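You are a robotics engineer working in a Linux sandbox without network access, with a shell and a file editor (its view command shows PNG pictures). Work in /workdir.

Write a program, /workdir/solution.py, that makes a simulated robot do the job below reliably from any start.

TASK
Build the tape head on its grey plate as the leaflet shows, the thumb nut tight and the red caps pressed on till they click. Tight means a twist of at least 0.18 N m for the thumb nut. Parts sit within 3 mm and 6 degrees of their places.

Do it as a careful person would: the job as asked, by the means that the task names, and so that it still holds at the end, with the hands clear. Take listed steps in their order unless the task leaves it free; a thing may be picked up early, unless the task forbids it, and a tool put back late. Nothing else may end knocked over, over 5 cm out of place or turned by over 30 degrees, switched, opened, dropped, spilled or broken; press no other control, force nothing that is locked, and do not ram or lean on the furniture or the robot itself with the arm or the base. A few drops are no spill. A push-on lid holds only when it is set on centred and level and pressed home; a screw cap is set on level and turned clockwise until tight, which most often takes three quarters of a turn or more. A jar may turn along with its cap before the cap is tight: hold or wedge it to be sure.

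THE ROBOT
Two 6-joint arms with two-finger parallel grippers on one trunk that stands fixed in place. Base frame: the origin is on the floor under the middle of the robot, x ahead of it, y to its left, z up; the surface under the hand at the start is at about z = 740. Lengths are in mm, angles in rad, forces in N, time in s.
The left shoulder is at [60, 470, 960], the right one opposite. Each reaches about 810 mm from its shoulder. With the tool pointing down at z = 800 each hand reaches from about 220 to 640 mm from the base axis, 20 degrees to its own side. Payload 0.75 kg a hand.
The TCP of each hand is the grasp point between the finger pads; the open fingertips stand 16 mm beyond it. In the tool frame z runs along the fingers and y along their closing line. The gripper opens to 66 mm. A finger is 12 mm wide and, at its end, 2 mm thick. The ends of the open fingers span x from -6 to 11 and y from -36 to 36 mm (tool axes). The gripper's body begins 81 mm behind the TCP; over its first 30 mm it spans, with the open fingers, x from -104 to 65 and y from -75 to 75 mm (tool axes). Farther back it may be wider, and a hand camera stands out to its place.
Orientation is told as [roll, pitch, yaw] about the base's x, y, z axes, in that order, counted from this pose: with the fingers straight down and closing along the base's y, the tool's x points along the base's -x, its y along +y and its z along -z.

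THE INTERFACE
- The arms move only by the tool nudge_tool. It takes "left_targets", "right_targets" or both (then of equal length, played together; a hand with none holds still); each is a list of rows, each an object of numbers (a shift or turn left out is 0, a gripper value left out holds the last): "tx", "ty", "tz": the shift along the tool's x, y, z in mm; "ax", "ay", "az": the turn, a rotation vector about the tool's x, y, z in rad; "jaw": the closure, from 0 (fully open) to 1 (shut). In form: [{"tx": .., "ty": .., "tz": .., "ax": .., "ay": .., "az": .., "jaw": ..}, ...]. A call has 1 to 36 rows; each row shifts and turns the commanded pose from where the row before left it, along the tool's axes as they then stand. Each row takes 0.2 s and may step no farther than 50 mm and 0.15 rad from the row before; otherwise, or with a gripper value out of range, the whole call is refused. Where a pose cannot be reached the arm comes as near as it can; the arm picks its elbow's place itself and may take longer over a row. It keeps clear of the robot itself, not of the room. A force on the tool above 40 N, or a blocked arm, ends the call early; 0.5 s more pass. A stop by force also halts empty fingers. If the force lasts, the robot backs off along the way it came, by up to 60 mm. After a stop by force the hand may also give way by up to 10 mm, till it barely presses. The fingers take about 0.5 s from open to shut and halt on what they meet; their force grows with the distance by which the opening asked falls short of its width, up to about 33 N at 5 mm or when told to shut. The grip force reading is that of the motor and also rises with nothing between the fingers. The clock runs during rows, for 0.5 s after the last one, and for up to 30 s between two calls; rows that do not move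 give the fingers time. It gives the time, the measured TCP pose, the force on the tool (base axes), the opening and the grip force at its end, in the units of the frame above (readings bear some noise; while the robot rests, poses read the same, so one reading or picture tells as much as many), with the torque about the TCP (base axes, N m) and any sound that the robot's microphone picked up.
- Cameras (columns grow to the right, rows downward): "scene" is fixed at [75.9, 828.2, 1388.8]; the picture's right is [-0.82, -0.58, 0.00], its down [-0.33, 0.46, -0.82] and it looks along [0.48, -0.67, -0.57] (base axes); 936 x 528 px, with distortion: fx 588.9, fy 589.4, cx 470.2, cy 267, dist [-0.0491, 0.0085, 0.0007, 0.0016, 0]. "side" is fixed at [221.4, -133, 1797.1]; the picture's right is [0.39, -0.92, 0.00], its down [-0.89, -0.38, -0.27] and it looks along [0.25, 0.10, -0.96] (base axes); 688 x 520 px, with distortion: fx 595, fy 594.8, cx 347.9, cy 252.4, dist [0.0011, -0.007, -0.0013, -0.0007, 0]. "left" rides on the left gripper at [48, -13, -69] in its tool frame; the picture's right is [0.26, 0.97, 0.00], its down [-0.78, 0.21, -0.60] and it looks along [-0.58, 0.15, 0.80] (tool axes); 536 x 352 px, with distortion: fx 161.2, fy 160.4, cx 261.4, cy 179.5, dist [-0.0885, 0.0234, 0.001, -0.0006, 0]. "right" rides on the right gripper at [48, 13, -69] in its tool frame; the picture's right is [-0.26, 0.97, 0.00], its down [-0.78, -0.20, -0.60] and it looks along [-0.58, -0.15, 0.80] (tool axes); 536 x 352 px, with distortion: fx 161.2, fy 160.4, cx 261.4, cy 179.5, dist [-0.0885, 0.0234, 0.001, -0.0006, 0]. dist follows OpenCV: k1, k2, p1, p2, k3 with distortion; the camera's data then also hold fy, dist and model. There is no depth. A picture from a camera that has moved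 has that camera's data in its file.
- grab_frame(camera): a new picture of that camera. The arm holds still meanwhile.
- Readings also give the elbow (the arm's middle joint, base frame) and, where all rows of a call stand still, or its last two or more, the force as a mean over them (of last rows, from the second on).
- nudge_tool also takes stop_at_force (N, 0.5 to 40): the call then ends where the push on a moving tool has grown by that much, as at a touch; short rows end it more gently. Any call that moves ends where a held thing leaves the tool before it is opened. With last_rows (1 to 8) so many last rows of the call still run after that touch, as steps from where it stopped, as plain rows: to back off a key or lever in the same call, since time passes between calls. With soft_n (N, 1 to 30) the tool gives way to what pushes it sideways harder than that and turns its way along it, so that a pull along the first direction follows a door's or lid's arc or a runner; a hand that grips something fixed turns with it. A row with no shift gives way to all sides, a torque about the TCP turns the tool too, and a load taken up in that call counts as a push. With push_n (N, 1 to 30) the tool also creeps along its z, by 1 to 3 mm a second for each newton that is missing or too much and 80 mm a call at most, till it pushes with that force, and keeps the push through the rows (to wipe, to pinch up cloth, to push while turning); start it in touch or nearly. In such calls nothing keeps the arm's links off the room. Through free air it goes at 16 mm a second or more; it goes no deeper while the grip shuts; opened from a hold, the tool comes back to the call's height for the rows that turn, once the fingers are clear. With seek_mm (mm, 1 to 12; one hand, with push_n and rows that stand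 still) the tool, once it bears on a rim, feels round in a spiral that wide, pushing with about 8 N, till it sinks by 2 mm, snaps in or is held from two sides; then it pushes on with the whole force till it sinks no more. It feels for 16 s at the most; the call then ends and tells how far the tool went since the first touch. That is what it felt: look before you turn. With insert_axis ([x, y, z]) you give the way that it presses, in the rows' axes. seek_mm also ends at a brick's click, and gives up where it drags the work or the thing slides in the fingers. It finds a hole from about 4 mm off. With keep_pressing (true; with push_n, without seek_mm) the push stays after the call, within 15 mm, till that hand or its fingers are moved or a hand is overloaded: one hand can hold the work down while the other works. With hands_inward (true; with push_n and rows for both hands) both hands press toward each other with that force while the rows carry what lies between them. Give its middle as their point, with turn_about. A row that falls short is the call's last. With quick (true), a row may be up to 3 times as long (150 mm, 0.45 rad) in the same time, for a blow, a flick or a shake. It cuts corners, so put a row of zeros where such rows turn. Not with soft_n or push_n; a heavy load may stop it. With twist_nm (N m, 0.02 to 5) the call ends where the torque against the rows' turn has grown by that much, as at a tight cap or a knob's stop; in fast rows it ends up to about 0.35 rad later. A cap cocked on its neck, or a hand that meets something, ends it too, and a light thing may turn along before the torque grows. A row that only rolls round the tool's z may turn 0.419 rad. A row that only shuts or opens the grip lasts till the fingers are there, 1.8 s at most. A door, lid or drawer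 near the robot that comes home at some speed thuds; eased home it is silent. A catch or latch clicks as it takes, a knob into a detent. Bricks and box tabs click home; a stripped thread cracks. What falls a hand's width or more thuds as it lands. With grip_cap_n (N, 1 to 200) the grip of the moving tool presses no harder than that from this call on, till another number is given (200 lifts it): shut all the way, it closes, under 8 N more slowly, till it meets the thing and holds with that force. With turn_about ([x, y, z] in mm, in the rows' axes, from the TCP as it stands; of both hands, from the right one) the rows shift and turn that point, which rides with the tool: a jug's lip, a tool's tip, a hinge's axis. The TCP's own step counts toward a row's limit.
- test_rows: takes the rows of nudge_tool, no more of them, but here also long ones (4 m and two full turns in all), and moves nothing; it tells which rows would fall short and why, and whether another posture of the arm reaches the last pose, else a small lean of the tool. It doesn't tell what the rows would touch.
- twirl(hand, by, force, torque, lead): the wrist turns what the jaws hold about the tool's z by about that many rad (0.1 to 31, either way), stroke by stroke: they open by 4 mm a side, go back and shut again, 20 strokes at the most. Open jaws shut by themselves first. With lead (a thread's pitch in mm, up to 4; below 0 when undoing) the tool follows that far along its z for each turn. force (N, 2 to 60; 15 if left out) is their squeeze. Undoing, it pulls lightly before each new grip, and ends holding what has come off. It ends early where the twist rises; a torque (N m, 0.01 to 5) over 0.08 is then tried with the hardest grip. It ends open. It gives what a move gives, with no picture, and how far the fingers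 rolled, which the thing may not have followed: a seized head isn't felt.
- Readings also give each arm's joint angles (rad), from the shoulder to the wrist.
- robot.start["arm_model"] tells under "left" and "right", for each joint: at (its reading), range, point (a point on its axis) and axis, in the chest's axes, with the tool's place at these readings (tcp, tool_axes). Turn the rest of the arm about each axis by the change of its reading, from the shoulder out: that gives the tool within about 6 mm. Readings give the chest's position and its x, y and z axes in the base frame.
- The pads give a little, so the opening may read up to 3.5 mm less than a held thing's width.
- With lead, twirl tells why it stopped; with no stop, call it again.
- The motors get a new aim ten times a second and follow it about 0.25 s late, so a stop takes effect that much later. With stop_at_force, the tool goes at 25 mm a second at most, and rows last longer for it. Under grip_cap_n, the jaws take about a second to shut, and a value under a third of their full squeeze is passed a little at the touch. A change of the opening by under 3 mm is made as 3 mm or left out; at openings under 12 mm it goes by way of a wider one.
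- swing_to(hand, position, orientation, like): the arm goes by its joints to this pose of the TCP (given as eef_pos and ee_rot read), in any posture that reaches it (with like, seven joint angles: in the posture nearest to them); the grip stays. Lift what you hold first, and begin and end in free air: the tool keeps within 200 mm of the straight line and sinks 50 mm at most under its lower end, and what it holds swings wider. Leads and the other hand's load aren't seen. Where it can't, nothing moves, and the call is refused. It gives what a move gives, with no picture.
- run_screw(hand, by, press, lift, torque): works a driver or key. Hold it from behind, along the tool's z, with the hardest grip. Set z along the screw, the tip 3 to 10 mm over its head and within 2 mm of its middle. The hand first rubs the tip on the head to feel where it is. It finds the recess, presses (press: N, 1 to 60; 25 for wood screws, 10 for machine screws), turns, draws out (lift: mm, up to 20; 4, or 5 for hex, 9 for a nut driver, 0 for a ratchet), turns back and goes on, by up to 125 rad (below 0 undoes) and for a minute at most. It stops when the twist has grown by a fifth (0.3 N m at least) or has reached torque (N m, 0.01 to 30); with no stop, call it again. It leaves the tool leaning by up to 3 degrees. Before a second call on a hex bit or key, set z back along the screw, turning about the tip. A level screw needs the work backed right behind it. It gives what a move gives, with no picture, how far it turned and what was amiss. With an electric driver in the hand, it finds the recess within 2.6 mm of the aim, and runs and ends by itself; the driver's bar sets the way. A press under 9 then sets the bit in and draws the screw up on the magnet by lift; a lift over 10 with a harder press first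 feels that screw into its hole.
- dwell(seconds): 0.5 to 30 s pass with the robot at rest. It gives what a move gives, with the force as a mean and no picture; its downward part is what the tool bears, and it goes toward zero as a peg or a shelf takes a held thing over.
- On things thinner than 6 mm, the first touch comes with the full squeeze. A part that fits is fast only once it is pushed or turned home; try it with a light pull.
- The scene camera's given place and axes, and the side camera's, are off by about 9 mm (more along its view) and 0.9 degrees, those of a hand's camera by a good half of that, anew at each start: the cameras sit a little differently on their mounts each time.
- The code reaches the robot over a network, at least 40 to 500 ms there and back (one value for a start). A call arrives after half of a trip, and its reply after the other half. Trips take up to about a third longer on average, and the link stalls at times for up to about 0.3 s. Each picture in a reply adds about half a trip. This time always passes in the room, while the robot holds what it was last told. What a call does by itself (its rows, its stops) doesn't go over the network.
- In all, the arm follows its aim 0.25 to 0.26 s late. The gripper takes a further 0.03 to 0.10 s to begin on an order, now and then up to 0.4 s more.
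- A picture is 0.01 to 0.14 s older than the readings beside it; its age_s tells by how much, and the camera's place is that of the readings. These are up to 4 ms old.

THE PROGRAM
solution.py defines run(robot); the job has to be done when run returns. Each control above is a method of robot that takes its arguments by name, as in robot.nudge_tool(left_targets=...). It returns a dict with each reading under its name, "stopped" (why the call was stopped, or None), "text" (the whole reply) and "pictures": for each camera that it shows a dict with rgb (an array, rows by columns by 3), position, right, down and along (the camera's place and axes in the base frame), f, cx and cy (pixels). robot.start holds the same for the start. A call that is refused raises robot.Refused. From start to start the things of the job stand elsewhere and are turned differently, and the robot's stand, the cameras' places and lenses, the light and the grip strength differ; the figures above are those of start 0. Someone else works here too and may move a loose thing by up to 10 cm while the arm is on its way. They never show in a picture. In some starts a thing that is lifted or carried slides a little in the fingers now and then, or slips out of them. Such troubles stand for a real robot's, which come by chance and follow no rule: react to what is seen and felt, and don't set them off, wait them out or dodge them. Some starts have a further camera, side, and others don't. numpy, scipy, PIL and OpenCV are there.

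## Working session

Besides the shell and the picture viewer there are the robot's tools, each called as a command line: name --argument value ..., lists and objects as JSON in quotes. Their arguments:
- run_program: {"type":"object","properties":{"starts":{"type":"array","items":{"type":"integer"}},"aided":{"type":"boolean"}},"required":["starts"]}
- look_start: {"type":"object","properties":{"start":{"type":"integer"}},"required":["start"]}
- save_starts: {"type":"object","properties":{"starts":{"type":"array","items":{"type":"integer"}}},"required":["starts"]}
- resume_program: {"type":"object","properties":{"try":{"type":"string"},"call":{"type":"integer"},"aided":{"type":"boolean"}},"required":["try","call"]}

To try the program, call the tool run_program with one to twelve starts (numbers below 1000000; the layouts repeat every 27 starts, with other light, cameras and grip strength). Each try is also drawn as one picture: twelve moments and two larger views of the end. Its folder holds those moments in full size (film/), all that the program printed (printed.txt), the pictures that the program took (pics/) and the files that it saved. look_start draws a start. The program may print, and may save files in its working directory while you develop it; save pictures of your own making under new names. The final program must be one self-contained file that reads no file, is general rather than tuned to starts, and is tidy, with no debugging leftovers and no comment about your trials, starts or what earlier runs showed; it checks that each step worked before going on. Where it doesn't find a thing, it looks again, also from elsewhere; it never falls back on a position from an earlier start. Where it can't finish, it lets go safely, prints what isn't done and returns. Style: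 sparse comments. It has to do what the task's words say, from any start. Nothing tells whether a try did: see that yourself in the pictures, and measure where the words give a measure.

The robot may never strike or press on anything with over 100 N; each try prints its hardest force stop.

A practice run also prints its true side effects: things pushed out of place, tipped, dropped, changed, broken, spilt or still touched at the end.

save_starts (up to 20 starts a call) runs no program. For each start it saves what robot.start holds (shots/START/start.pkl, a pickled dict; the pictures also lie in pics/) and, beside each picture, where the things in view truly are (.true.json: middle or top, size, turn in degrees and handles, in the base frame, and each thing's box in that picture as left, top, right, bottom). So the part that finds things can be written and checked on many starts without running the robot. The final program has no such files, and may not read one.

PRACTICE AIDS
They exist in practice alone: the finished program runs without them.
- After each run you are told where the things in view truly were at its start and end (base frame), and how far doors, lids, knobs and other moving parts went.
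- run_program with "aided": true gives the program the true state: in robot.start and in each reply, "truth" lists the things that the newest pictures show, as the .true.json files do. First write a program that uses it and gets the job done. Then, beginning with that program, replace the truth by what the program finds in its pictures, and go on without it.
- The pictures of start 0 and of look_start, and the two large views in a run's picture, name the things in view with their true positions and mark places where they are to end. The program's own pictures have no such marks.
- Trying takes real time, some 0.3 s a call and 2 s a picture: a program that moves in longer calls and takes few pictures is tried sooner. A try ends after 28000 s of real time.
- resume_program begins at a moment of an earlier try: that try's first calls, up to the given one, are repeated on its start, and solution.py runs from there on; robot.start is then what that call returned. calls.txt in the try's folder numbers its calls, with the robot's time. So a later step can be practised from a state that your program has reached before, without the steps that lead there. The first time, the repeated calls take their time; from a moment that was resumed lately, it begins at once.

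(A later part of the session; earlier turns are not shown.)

```bash
cd /workdir && cat src/d_world.py src/e_arm.py
```

```text
# ---------------------------------------------------------------- where things are

STANDING = np.array([1, 1, 0.02, 0.05, 0.05, 0.05])


class Body:
    """A thing that stands on the bench, or rides on a parent: the plate or an arm."""

    def __init__(self, kind, slots, parent=None):
        self.kind, self.slots, self.parent, self.base, self.belief = kind, slots, parent, np.eye(4), 0.0

    def pose_at(self, state):
        pose = self.base @ change(state[self.slots])
        return self.parent.pose_at(state) @ pose if self.parent else pose

    def all_slots(self):
        return np.r_[self.slots, self.parent.slots] if self.parent else self.slots


class World:
    """One Kalman filter over the errors of both arms and the poses of all bodies."""

    def __init__(self):
        self.state, self.cover, self.bodies = np.zeros(0), np.zeros((0, 0)), []
        self.unused = []

    def new_slots(self, sigmas):
        slots = len(self.state) + np.arange(len(sigmas))
        self.state, self.cover = np.pad(self.state, (0, len(sigmas))), np.pad(self.cover, (0, len(sigmas)))
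        self.loosen(slots, sigmas)
        return slots

    def loosen(self, slots, sigmas, keep=1.0):
        self.state[slots] *= keep
        self.cover[slots] *= keep
        self.cover[:, slots] *= keep
        self.cover[slots, slots] += np.square(sigmas)

    def pose(self, thing):
        return thing.pose_at(self.state)

    def put(self, body, pose, sigmas, parent=None):
        body.parent, body.base = parent, inv(self.pose(parent)) @ pose if parent else pose
        self.loosen(body.slots, sigmas, keep=0.0)

    def add(self, kind, pose, sigmas):
        body = Body(kind, self.unused.pop() if self.unused else self.new_slots(np.zeros(6)))
        self.put(body, pose, sigmas)
        self.bodies.append(body)
        return body

    def remove(self, body):
        self.bodies.remove(body)
        self.unused.append(body.slots)

    def is_free(self, kind, pose):
        core = carry(pose, kind.skin * 0.7 + (0, 0, 3))
        return all(solid.gap(carry(inv(self.pose(body)), core)).min() > 0 for body in self.bodies for solid in body.kind.solids)

    def blinds(self, arm, state, body=None):
        """What stands before or near a body as the camera sees it, in the camera's frame."""
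        back = inv(arm.camera_at(state))
        out = [(back @ arm.pose_at(state), arm.wedges + arm.loops, 0.8)]
        aim = (back @ body.pose_at(state))[:3, 3] if body else None
        for other in self.bodies:
            pose = back @ other.pose_at(state)
            if body:
                spans = sum((b.kind.radius + b.kind.height) / norm(c) for b, c in ((body, aim), (other, pose[:3, 3])))
                if other is body or norm(aim / norm(aim) - pose[:3, 3] / norm(pose[:3, 3])) > spans:
                    continue
            out.append((pose, other.kind.solids, 0.8 if other.parent is arm else 0.4))
        return out

    def fit(self, view, arm, bodies, cover=None, widest=24):
        """The state, its covariance and the tracks that the view would give; nothing is kept."""
        cover = self.cover if cover is None else cover
        state, known = self.state.copy(), np.linalg.inv(cover)
        for _ in range(3):
            camera = arm.camera_at(state)
            own = slopes(arm.camera_at, state, arm.slots, camera)
            tracks = [Track(view, body, slopes(body.pose_at, state, body.all_slots(), camera) - own) for body in bodies]
            for narrowing in (1, 0.75, 0.55, 0.4, 0.28, 0.2, 0.13, 0.09, 0.06, 0.06):
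                back, weight, pull = inv(arm.camera_at(state)), known.copy(), known @ (self.state - state)
                for track in tracks:
                    pose = back @ track.body.pose_at(state)
                    if norm(pose[:3, 3] - track.chosen_at) > 3:
                        track.select(pose, self.blinds(arm, state, track.body) if track.body is not arm.jaws else [])
                    if track.count >= 6:
                        a, b = track.measure(pose, track.slope @ cover @ track.slope.T, widest, narrowing)
                        weight += track.slope.T @ a @ track.slope
                        pull += track.slope.T @ b
                state = state + np.linalg.solve(weight, pull)
            if norm(as_six(back @ camera)[3:]) < 10:
                break
        cover = np.linalg.inv(weight)
        return state, (cover + cover.T) / 2, {track.body: track for track in tracks if track.count >= 6}

    def accept(self, state, cover):
        """Large corrections are not quite linear, and so leave some doubt behind."""
        self.state, self.cover = state, cover + np.diag(0.08 * (state - self.state)) ** 2

    def learn(self, view, arm, bodies):
        """Takes in a view, leaving out the bodies that don't match it, and returns the tracks."""
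        state, cover, tracks = self.fit(view, arm, bodies)
        matching = [body for body, track in tracks.items() if track.match > 0.3]
        if any(track.good.sum() > 3 for body, track in tracks.items() if body not in matching):
            state, cover, again = self.fit(view, arm, matching)
            tracks.update(again)
        self.accept(state, cover)
        return tracks

# ---------------------------------------------------------------- the arms

UPPER_ARM, FOREARM, WRIST = 305.86, 300.03, 199.75
FLANGE = shift(WRIST) @ turn(Y, np.pi / 2)
DOWN = turn(Y, np.pi)
JOINT_LOW = np.array([-3.0, -1.5, 0.2, -2.9, 0.15, -2.9])
JOINT_HIGH = np.array([3.0, 1.38, 2.85, 2.9, 2.12, 2.9])
LEAST_ELBOW = 0.35
MOUNTS = {'left': (48, -12.6, -69.1, -543.6, -418.4, 1264.0), 'right': (48, 12.6, -69.1, -448.3, -582.4, 1758.8)}
ROW_KEYS = ('tx', 'ty', 'tz', 'ax', 'ay', 'az')


def forward(q):
    """The tool's pose from the shoulder. q: yaw, lean of the upper arm, elbow, roll, wrist, twist."""
    return (turn(Z, q[0]) @ turn(Y, q[1] - np.pi / 2) @ shift(UPPER_ARM) @ turn(Y, q[2]) @ shift(FOREARM)
            @ turn(X, q[3]) @ turn(Y, q[4]) @ turn(X, q[5]) @ FLANGE)


def backward(pose):
    pose = pose @ inv(FLANGE)
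    x, y, z = pose[:3, 3]
    elbow = np.arccos(np.clip((x * x + y * y + z * z - UPPER_ARM ** 2 - FOREARM ** 2) / (2 * UPPER_ARM * FOREARM), -1, 1))
    yaw = np.arctan2(y, x)
    lean = np.arctan2(np.hypot(x, y), z) - np.arctan2(FOREARM * np.sin(elbow), UPPER_ARM + FOREARM * np.cos(elbow))
    rest = inv(turn(Z, yaw) @ turn(Y, lean + elbow - np.pi / 2)) @ pose
    return np.array([yaw, lean, elbow, np.arctan2(rest[1, 0], -rest[2, 0]), np.arccos(np.clip(rest[0, 0], -1, 1)),
                     np.arctan2(rest[0, 1], rest[0, 2])])


def jacobian(q):
    """Shift (mm) and turn (rad) of the tool per rad of each joint, in the base's axes."""
    here = forward(q)
    return slopes(forward, q, range(6), shift(*here[:3, 3])) / np.array([1, 1, 1, 1e3, 1e3, 1e3])[:, None]


def displaced(q, offset):
    """Joints that shift the tool by about offset while the wrist stays as it is."""
    goal, q = forward(q)[:3, 3] + offset, q.copy()
    for _ in range(5):
        rates = jacobian(q)[:3, :3]
        q[:3] += np.linalg.solve(rates.T @ rates + 1500 * np.eye(3), rates.T @ (goal - forward(q)[:3, 3]))
    return q


def weight_levers(q):
    """Roughly the torque (N m) that the arm's own weight puts on each joint."""
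    upper, fore = np.sin(q[1]), np.sin(q[1] + q[2])
    hand = fore * np.cos(q[4]) + np.cos(q[1] + q[2]) * np.cos(q[3]) * np.sin(q[4])
    return np.array([0, 7.5 * upper + 4 * fore + 0.7 * hand, 4 * fore + 0.7 * hand,
                     -0.7 * fore * np.sin(q[3]) * np.sin(q[4]),
                     0.7 * (fore * np.cos(q[3]) * np.cos(q[4]) + np.cos(q[1] + q[2]) * np.sin(q[4])), 0])


class Linkage:
    """An arm's joint readings, and the errors that lie between them and the true pose of its tool."""

    RESIDUE = np.array([0.5, 0.5, 0.5, 2, 2, 2])

    def __init__(self, world, name):
        self.world, self.name = world, name
        self.side = 1 if name == 'left' else -1
        self.shoulder = shift(60, 470 * self.side, 960 - BENCH)
        self.offsets, self.flex, self.stand, self.tip, self.residue, self.mount = groups = [
            world.new_slots(sigmas) for sigmas in ([35, 35, 35, 70, 45, 50], [0.01, 3, 3, 10, 10, 0.01], [3, 3, 4, 6, 6, 3],
                                                   [1, 0.5, 1, 4, 4, 4], self.RESIDUE, [5, 5, 5, 6, 6, 6])]
        self.slots = np.concatenate(groups)
        # The joints' offsets turn the tool by degrees but shift it by millimetres only.
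        rates = jacobian(backward(inv(self.shoulder) @ shift(350, 300 * self.side, 150) @ DOWN))[:3] / 1000
        block = np.ix_(self.offsets, self.offsets)
        world.cover[block] = np.linalg.inv(np.linalg.inv(world.cover[block]) + rates.T @ rates / 7 ** 2)
        self.jaws = Body(None, world.new_slots(np.full(6, 0.01)), self)
        self.looked_from = None

    def read(self, reply):
        """Blends the joint angles with the tool's pose, as both readings bear noise."""
        angles = np.array(reply[self.name + '_joint angles'])[[0, 1, 3, 4, 5, 6]]
        q = angles * (-self.side, 1, 1, -self.side, 1, -self.side) + (0, 0.1955, -0.1957, 0, -0.0005, 0)
        told = shift(*reply[self.name + '_eef_pos']) @ shift(z=-BENCH)
        told[:3, :3] = Rotation.from_euler('xyz', reply[self.name + '_ee_rot']).as_matrix() @ DOWN[:3, :3]
        self.told = told = inv(self.shoulder) @ told
        here, noise = forward(q), np.array([0.2, 0.2, 0.2, 1e-3, 1e-3, 1e-3])
        miss = np.r_[told[:3, 3] - here[:3, 3], as_six(told @ inv(here))[3:] / 1000] / noise
        rates = jacobian(q) / noise[:, None]
        self.q = q + np.linalg.solve(rates.T @ rates + np.eye(6) / 5e-4 ** 2, rates.T @ miss)
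        self.opening = reply[self.name + '_gripper_width']
        self.wedges, self.loops = fingers(self.opening)
        self.jaws.kind = Kind('fingers', 'finger', self.wedges)

    def bend(self, state, q):
        return (state[self.offsets] + state[self.flex] * weight_levers(q)) / 1000

    def pose_at(self, state, q=None):
        q = self.q if q is None else q
        return (self.shoulder @ change(state[self.stand]) @ forward(q + self.bend(state, q))
                @ change(state[self.tip] + state[self.residue]))

    def camera_at(self, state):
        return self.pose_at(state) @ change(state[self.mount] * (1, 1, 1, 0, 0, 0)) @ change(MOUNTS[self.name]) \
            @ change(state[self.mount] * (0, 0, 0, 1, 1, 1))

    def joints_for(self, pose):
        state = self.world.state
        q = backward(inv(self.shoulder @ change(state[self.stand])) @ pose @ inv(change(state[self.tip] + state[self.residue])))
        return q - self.bend(state, q - self.bend(state, q))

    def reachable(self, pose):
        """The pose, tilted about the TCP as far as it takes to keep the elbow from straightening."""
        outward = np.arctan2(*(pose[:2, 3] - self.shoulder[:2, 3])[::-1])
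        frame = shift(*pose[:3, 3]) @ turn(Z, outward)
        for tilt in np.arange(0, 0.3, 0.005):
            tilted = frame @ turn(Y, -tilt) @ inv(frame) @ pose
            if self.joints_for(tilted)[2] > LEAST_ELBOW:
                break
        return tilted

    def age(self):
        """The part of the error that no model explains holds only near where it was seen."""
        here = forward(self.q)
        moved = as_six(inv(self.looked_from) @ here) if self.looked_from is not None else np.zeros(6)
        keep = 0.85 * np.exp(-norm(moved[:3]) / 150 - norm(moved[3:]) / 700)
        self.world.loosen(self.residue, self.RESIDUE * np.sqrt(1 - keep ** 2), keep)
        self.looked_from = here


class Stopped(Exception):
    """A move ended early."""


class Arm(Linkage):
    """Moves a linkage. Its joints are soft, so each is aimed past its goal by its sag and friction."""

    FRICTION = np.array([3, 10, 7, 2, 4, 3]) / 1000
    SAG = np.array([0, 1.7, 1.8, 0, 0, 0]) / 1000
    STIFFNESS = np.array([100, 240, 230, 40, 110, 20.0])

    def __init__(self, robot, world, name, sounds):
        super().__init__(world, name)
        self.robot, self.sounds, self.held = robot, sounds, None
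        self.trim = np.array([-self.FRICTION, self.FRICTION])
        self.take(robot.start)
        self.aim, self.adrift, self.shut = self.told, False, False

    @property
    def pose(self):
        return self.world.pose(self)

    def take(self, reply):
        self.read(reply)
        self.reply, self.force = reply, np.array(reply[self.name + '_force'])
        self.sounds.append(str(reply.get('heard') or ''))

    def swing(self, q):
        """An absolute move, after which the commanded pose is known again."""
        aim, self.adrift = forward(q - self.SAG * weight_levers(q)), False
        goal = shift(z=BENCH) @ self.shoulder @ aim
        like = np.insert((q - (0, 0.1955, -0.1957, 0, 0, 0)) * (-self.side, 1, 1, -self.side, 1, -self.side), 2, 0)
        self.take(self.robot.swing_to(
            hand=self.name, position=goal[:3, 3].tolist(), like=like.tolist(),
            orientation=Rotation.from_matrix(goal[:3, :3] @ DOWN[:3, :3]).as_euler('xyz').tolist()))
        self.aim = aim
        self.check()

    def send(self, rows, **options):
        self.take(self.robot.nudge_tool(**{self.name + '_targets': rows}, **options))
        self.check()

    def check(self):
        """A stop, or a row that falls short, leaves the commanded pose known only roughly."""
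        if self.reply['stopped'] or 'out of reach' in self.reply['text']:
            self.aim, self.adrift = self.told, True
        if self.reply['stopped']:
            raise Stopped(self.reply['stopped'])

    def follow(self, path, push=0.0, learn=True):
        """Runs through joint positions, a row each, and ends pushing down with push (N)."""
        if self.adrift:
            self.swing(self.q)
        sense, last, rows = np.zeros(6), self.q, []
        q_before = self.q  #D
        for q in [*path, path[-1]]:
            sense, last = np.clip(sense + (q - last) / 1.5e-3, -1, 1), q
            extra = ((1 - sense) * self.trim[0] + (1 + sense) * self.trim[1]) / 2 - self.SAG * weight_levers(q)
            if push:
                extra = extra - jacobian(q)[Z] / 1000 * push / self.STIFFNESS
            goal, start = forward(q + extra), self.aim
            whole = as_six(inv(start) @ goal)
            count = 1 + int(max(norm(whole[:3]) / 45, norm(whole[3:]) / 140))
            for k in range(count):
                aim = start @ change(whole * (k + 1) / count)
                step = as_six(inv(self.aim) @ aim) / (1, 1, 1, 1e3, 1e3, 1e3)
                rows.append(dict(zip(ROW_KEYS, step.tolist())))
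                self.aim = aim
        for first in range(0, len(rows), 36):
            self.send(rows[first:first + 36])
        if learn and not self.adrift:
            LOG.append((self.name, len(path), sense.copy(), path[-1] - self.q, self.trim.copy(), path[-1] - q_before, self.q.copy()))  #D
            miss = np.clip(path[-1] - self.q, -0.015, 0.015) * (np.abs(sense) > 0.6)
            self.trim += miss * np.where(np.array([sense < 0, sense > 0]), 0.8, 0.3)
            band = np.clip((self.trim[1] - self.trim[0]) / 2, 0.3 * self.FRICTION, 2.5 * self.FRICTION)
            lead = np.where(sense > 0, self.trim[1] - band, self.trim[0] + band)
            self.trim = np.clip([lead - band, lead + band], -0.04, 0.04)

    def slide(self, goal, step=4.0, **options):
        """A straight move of the tool, by step (mm) a row."""
        start = self.pose
        whole = as_six(inv(start) @ self.reachable(goal))
        count = 1 + int(max(norm(whole[:3]), norm(whole[3:]) / 6) / step)
        self.follow([self.joints_for(start @ change(whole * (k + 1) / count)) for k in range(count)], **options)

    def settle(self, goal, within=0.4, tries=5):
        def miss():
            return norm((goal[:3, 3] - self.pose[:3, 3]) * (1, 1, 0.5))

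        goal = self.reachable(goal)
        for _ in range(tries):
            if miss() < within and norm(as_six(inv(goal) @ self.pose)[3:]) < 15 * within:
                break
            self.slide(goal)
        if miss() > 3:
            raise Stopped('the hand does not get to its place')

    def roll(self, by, step=0.4, **options):
        """Turns the last joint alone, clockwise as the tool looks."""
        count = 1 + int(abs(by) / step)
        self.aim = self.aim @ turn(Z, by)
        self.send([{'az': by / count}] * count, **options)

    def twist(self):
        """The torque against a clockwise roll, with the joint's friction in it."""
        return -np.dot(self.reply[self.name + '_moment'], self.told[:3, Z])

    def grip(self, opening):
        self.shut = opening == 0
        self.send([{'jaw': float(np.clip(1 - opening / 66, 0, 1))}])

    def view(self):
        self.age()
        return View(self.robot.grab_frame(camera=self.name)['pictures'][self.name])
```

```bash
cd /workdir && cat src/f_room.py src/g_plan.py src/h_find.py; cat dev/expF.py; sh dev/build.sh expF && echo built
```

```text
# ---------------------------------------------------------------- keeping clear

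def stance(place, heading, lean):
    """The tool at a place, turned to a heading and leaning that way about its closing line."""
    return shift(*place) @ turn(Z, heading) @ turn(Y, -lean) @ DOWN


def heading_of(pose):
    return np.arctan2(-pose[0, 1], pose[1, 1])


class Room:
    """The obstacles as they are known now, for one hand with a given opening and load."""

    def __init__(self, world, arm, opening, load=None, ignore=()):
        self.arm, self.load = arm, load
        bodies = [body for body in world.bodies if body not in ignore and not isinstance(body.parent, Arm)]
        self.cloud = np.vstack([carry(world.pose(body), body.kind.skin) for body in bodies] + [[(0, 0, -999)]])
        self.walls = [(inv(world.pose(body)), solid, 4 * (body.kind is WALL))
                      for body in bodies if body.kind in (WALL, LEAFLET) for solid in body.kind.solids]
        self.walls.append((np.eye(4), ROBOT_BASE, 15))
        wedges, loops = fingers(round(opening))
        self.solids = [(s, 2.0) for s in wedges] + [(s, 5.0) for s in loops] + [(s, 9.0) for s in HAND]
        self.corners = np.vstack([solid.skin for solid, _ in self.solids])
        self.margins = np.concatenate([[margin] * len(solid.skin) for solid, margin in self.solids])

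    def spare(self, tool):
        """The least room (mm) left beyond the margins, up to 25."""
        corners = carry(tool, self.corners)
        rooms = [np.where(self.margins > 2, corners[:, Z] - self.margins, 25)]
        rooms += [solid.gap(carry(back, corners)) - self.margins - extra for back, solid, extra in self.walls]
        near = carry(inv(tool), self.cloud)
        near = near[norm(near - (0, 0, -100)) < 215]
        rooms += [solid.gap(near) - margin for solid, margin in self.solids]
        if self.load:
            kind, pose = self.load
            rooms += [solid.gap(carry(inv(pose), near)) - 4 for solid in kind.solids]
            rooms += [solid.gap(carry(back @ tool @ pose, kind.skin)) - 4 for back, solid, _ in self.walls]
            rooms.append(carry(tool @ pose, kind.skin)[:, Z] - 4)
        return min(25, np.concatenate(rooms).min())

    def route(self, start, goal):
        """Joint positions from start to goal: up, across and down, as low and direct as is clear."""
        def tool(q):
            return self.arm.pose_at(self.arm.world.state, q)

        a, b, best = tool(start)[:3, 3], tool(goal)[:3, 3], None
        allowed = min(0, self.spare(tool(start)), self.spare(tool(goal))) - 1
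        options = itertools.product((0, 20, 45, 75, 110, 160), (0, 45, 100, 170, 250))
        for rise, back in sorted(options, key=lambda option: option[0] + 1.5 * option[1]):
            top = max(a[Z], b[Z]) + rise
            stops = [start, displaced(start, (-back, 0, top - a[Z])), displaced(goal, (-back, 0, top - b[Z])), goal]
            if any(np.any(q < JOINT_LOW) or np.any(q > JOINT_HIGH) for q in stops[1:3]):
                continue
            legs, room = [], 25
            for p, r in zip(stops, stops[1:]):
                count = int(np.ceil(np.abs((r - p) * (550, 550, 450, 200, 260, 180)).max() / 20))
                legs.append([p + (r - p) * (k + 1) / count for k in range(count)])
            for pose in map(tool, itertools.chain(*legs)):
                apart = min(norm(pose[:2, 3] - a[:2]), norm(pose[:2, 3] - b[:2]))
                room = min(room, self.spare(pose) - min(8, apart / 5))
                if best and room <= best[0] or room < -30:
                    break
            else:
                up, across, down = legs
                best = room, up + across[:2] + across[2:-2][1::2] + across[2:][-2:] + down + [goal]
            if room >= allowed:
                break
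        return best[1] if best and best[0] > allowed - 6 else None

# ---------------------------------------------------------------- choosing how to hold a part

LEANS = (0.0, 0.15, 0.3, 0.45, 0.6, 0.7, 0.8, 0.9)
SPINS = (0.0, *[side * spin for spin in (0.15, 0.3, 0.45, 0.6, 0.8, 1.0, 1.2, 1.45, 1.7, 2.0) for side in (1, -1)])


class Grasp:
    """A way to hold a part; tool is the tool's pose in a frame at the part's foot, facing its heading."""

    def __init__(self, arm, kind, lean, variant):
        self.arm, self.kind, self.lean = arm, kind, lean
        self.across, self.may_fit = kind is WIPER and variant < 0, kind is not NUT or lean < 0.2
        self.width = 14 if self.across else kind.width
        self.opening = min(66, self.width + 2 * kind.play)
        floor = 3.4 if kind is DISC else 0
        height = max(kind.grip_height, floor + 2 + kind.depth * np.cos(lean) + 5 * np.sin(lean))
        self.tool = stance((0, kind.aside * variant, height), 0, lean) @ shift(0 if kind is NUT else -2, 0, kind.depth - 16)

    def slack(self, along, across, up, about_along, about_across):
        """Sigmas for the held part's own axes, from those along and across the finger pads."""
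        sigmas = np.array([along, across, up, about_along, about_across, 3])
        return sigmas[[1, 0, 2, 4, 3, 5]] if self.across else sigmas

    def at(self, place, heading):
        return shift(*place[:3, 3]) @ turn(Z, heading) @ self.tool

    def headings(self, place):
        """Headings to try, each with how far it is turned from the arm's own direction."""
        outward = np.arctan2(*(place[:2, 3] - self.arm.shoulder[:2, 3])[::-1])
        if self.kind is not WIPER:
            return [(outward + spin, spin) for spin in SPINS]
        spin = wrap(np.arctan2(place[1, 0], place[0, 0]) + self.across * np.pi / 2 - outward, np.pi)
        return [(outward + s, s) for s in (spin, spin - np.copysign(np.pi, spin)) if abs(s) < 2.2]

    def best_heading(self, room, place, rises):
        """(cost, heading) for the part at place, and lifted from there by each of the rises."""
        best = np.inf, None
        for heading, spin in self.headings(place):
            cost = 0.6 * spin ** 2 + (self.lean - 0.15) ** 2
            if cost > best[0]:
                continue
            tools = [shift(z=rise) @ self.at(place, heading) for rise in rises]
            q = np.array([self.arm.joints_for(tool) for tool in tools])
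            if np.any(q < JOINT_LOW + (0, 0, 0.22, 0, 0.07, 0)) or np.any(q > JOINT_HIGH - 0.05):
                continue
            cost += 5 * max(0, 0.95 - q[:, 2].min()) ** 2 + 5 * max(0, 0.7 - q[:, 4].min()) ** 2
            if cost < best[0]:
                spare = min(room.spare(tool) for tool in tools)
                if spare > -2:
                    best = min(best, (cost + 1.5 * (max(0, 12 - spare) / 12) ** 2, heading), key=lambda pair: pair[0])
        return best


def grasps(arms, kind):
    variants = (1, -1) if kind in (ROLL, WIPER) else (1,)
    return [Grasp(arm, kind, lean, variant) for arm in arms for lean in LEANS for variant in variants]



# ---------------------------------------------------------------- finding things

def grid(xs, ys, step):
    x, y = np.meshgrid(np.arange(*xs, step), np.arange(*ys, step), indexing='ij')
    return np.stack([x, y, 0 * x], -1).astype(float)


class Finder:
    """Looks for things in one view by sliding their outlines over the bench."""

    def __init__(self, world, arm, view):
        self.world, self.arm, self.view = world, arm, view

    @property
    def back(self):
        return inv(self.arm.camera_at(self.world.state))

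    def tint(self, name, points, back):
        seen = carry(back, points)
        pixels = self.view.pixels(seen)
        shown = self.view.shows(pixels) & (seen[..., Z] > 20)
        u, v = np.moveaxis(np.rint(pixels * shown[..., None]).astype(int), -1, 0)
        return self.view.tints[name][v, u] * shown

    def in_sight(self, points, body=None):
        seen = carry(self.back, points)
        keep = np.nonzero(self.view.shows(self.view.pixels(seen)) & (seen[:, Z] > 20))[0]
        for pose, solids, margin in self.world.blinds(self.arm, self.world.state, body):
            back = inv(pose)
            for solid in solids:
                keep = keep[~solid.hides(carry(back, seen[keep]), back[:3, 3], margin)]
        return np.isin(np.arange(len(points)), keep)

    def probes(self, kind, pose, apart, back):
        """Points just inside and just outside a thing's outline, from its origin."""
        track, eye = Track(self.view, Body(kind, None), None), inv(back)[:3, 3]
        track.select(back @ pose, [], framed=False)
        points = carry(pose, track.points)
        rim = np.nonzero(track.rim & (points[:, Z] < 70))[0]
        rim = rim[::1 + len(rim) // 48]
        across = np.cross(track.tangents[rim] @ pose[:3, :3].T, points[rim] - eye)
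        across *= np.sign(np.sum(across * (track.outward[rim] @ pose[:3, :3].T), 1))[:, None]
        across *= apart / (norm(across)[:, None] + 1e-9)
        return points[rim] - across - pose[:3, 3], points[rim] + across - pose[:3, 3]

    def scan(self, kind, rests, spots, apart):
        """The best poses, with their scores, for a thing that rests in one of the ways at one of the spots."""
        back, found = self.back, []
        for rest in rests:
            marks = spots + carry(rest, kind.mark)
            likely = np.nonzero(self.tint(kind.tint, marks, back) > 0.4)
            places = spots[likely][self.in_sight(marks[likely])]
            cells = np.floor(places[:, :2] / (60 + kind.radius)) @ (1, 1000)
            for cell in np.unique(cells):
                group = places[cells == cell]
                inner, outer = self.probes(kind, shift(*group.mean(0)) @ rest, apart, back)
                if len(inner) < 6:
                    continue
                inner, outer = group[:, None] + inner, group[:, None] + outer
                edge = self.tint(kind.tint, inner, back) * (1 - self.tint(kind.tint, outer, back))
                scores = edge.mean(1)
                scores *= np.minimum(1, 3 * self.tint('bench', outer, back).mean(1) + (group[:, Z] > 0))
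                found += [(scores[k], shift(*group[k]) @ rest) for k in np.nonzero(scores > 0.8 * max(0.3, scores.max()))[0]]
        best = []
        for score, pose in sorted(found, key=lambda pair: -pair[0]):
            if len(best) < 4 and all(norm(pose[:3, 3] - other[:3, 3]) > kind.radius for _, other in best):
                best.append((score, pose))
        return best

    def confirm(self, kind, poses, sigmas, least, widest):
        """Fits the edges from each of the poses, and takes the thing into the world if they match."""
        world, best = self.world, None
        body = world.add(kind, poses[0], sigmas)
        for pose in poses:
            world.put(body, pose, sigmas)
            state, cover, tracks = world.fit(self.view, self.arm, [body], widest=widest)
            track = tracks.get(body)
            if track: print('   try', kind.name, pose[:3, 3], '%.0f %.2f %d' % (track.size, track.match, track.good.sum()))  #D
            if track and track.match > least and track.size > 8 and (not best or track.good.sum() > best[0]):
                best = track.good.sum(), track.verdict(), pose, state, cover
        if not best:
            return world.remove(body)
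        _, body.belief, pose, state, cover = best
        world.put(body, pose, sigmas)
        world.accept(state, cover)
        return body

    def front_edge(self):
        """Where the green of the bench begins, ahead of the robot."""
        y = self.arm.pose[Y, 3]
        spots = grid((150, 700), (y - 150, y + 150), 3)
        green = self.tint('bench', spots, self.back) > 0.6
        starts = spots[green.argmax(0), 0, X][green.sum(0) > 15]
        return np.median(starts) if len(starts) > 30 else None

    def plate(self, front):
        spots = grid((front + 100, front + 300), (-300, 500), 10)
        for score, pose in self.scan(PLATE, [turn(Z, k * np.pi / 24) for k in range(-12, 12)], spots, 9)[:1]:
            print('   plate', score)  #D
            return self.confirm(PLATE, [pose, pose @ turn(Z, np.pi)], (30, 30, 0.02, 0.05, 0.05, 100), 0.55, 14)

    def leaflet(self, plate):
        x, y = self.world.pose(plate)[:2, 3]
        spots = grid((x + 72, x + 160), (y - 60, y + 60), 5)
        for score, pose in self.scan(LEAFLET, [turn(Z, k * 0.03) for k in range(-5, 6)], spots, 6)[:1]:
            print('   leaflet', score)  #D
            return self.confirm(LEAFLET, [pose], (10, 5, 1, 3, 10, 40), 0.35, 6)

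    def align(self, leaflet):
        """Slides the leaflet along its foot to where paper, and no bench, is seen."""
        pose, along, offsets = self.world.pose(leaflet), np.arange(-330, 330, 3), np.arange(-90, 91, 3)
        foot = carry(pose, np.outer(along, (0, 1, 0)) + (7, 0, 4))
        paper = (self.tint('pale', foot, self.back) - self.tint('bench', foot, self.back)) * self.in_sight(foot, leaflet)
        scores = np.sign(210 - np.abs(along - offsets[:, None])) @ paper - np.abs(offsets) / 4
        if offsets[scores.argmax()]: print('   align', offsets[scores.argmax()])  #D
        if abs(offsets[scores.argmax()]) > 5:
            self.world.put(leaflet, pose @ shift(y=offsets[scores.argmax()]), (4, 5, 1, 3, 10, 20))

    def has_hole(self, kind, pose):
        """Whether the top is darker in its middle than around it."""
        top = np.vstack([circle(6) * 1.5, circle(12) * (kind.radius + kind.solids[0].bore) / 2]) + (0, 0, kind.height)
        light = self.view.sample(self.view.rgb, self.view.pixels(carry(self.back @ pose, top))[None])[0, :, :2].sum(1)
        return light[:6].min() < 0.8 * np.percentile(light[6:], 20)

    def on_pin(self, kind, seat, rises):
        """Adds a part that is at its seat, or higher up on its pin."""
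        for score, pose in self.scan(kind, [shift(*-seat[:3, 3]) @ seat], seat[:3, 3] + np.outer(rises, (0, 0, 1)), 2.8)[:1]:
            return self.confirm(kind, [pose], (0.5, 0.5, 2, 10, 10, 0.05), 0.55, 5)

    def parts(self, kinds, spots):
        """Adds the loose parts that stand at any of the spots. Tall ones go first, as they hide the others."""
        distance = norm(spots - inv(self.back)[:3, 3])
        for kind in sorted(kinds, key=lambda kind: -kind.height):
            rests = [turn(Z, k * np.pi / 10) for k in range(10 if kind is WIPER else 1)]
            for score, pose in self.scan(kind, rests, spots[distance < min(600, 38 * kind.radius)], 2.8):
                if score > 0.5 and self.in_sight(carry(pose, kind.mark[None])).all() and self.world.is_free(kind, pose):
                    print('   score %.2f' % score, end='')  #D
                    part = self.confirm(kind, [pose], (20, 20, 0.02, 0.05, 0.05, 200 if kind is WIPER else 0.05), 0.55, 5)
                    if part and kind in (NUT, SLEEVE) and not self.has_hole(kind, self.world.pose(part)):
                        print('   no hole')  #D
                        self.world.remove(part)
def run(robot):
    quiet(); r=Rec(robot); J=Job(r); W=J.world; spy(J,r); checkpoints(J,r)
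    try:
        J.find_plate(); J.search(J.missing,least=len(LOOKOUTS))
        for s in J.sites: J.fill(s)
    except (Lost,*J.mishaps) as t: say('Stopped',t)
    J.leave(); pickle.dump(LOG,open('follow.pkl','wb')); say([s.kind.name for s in J.sites if not s.done])
built
```

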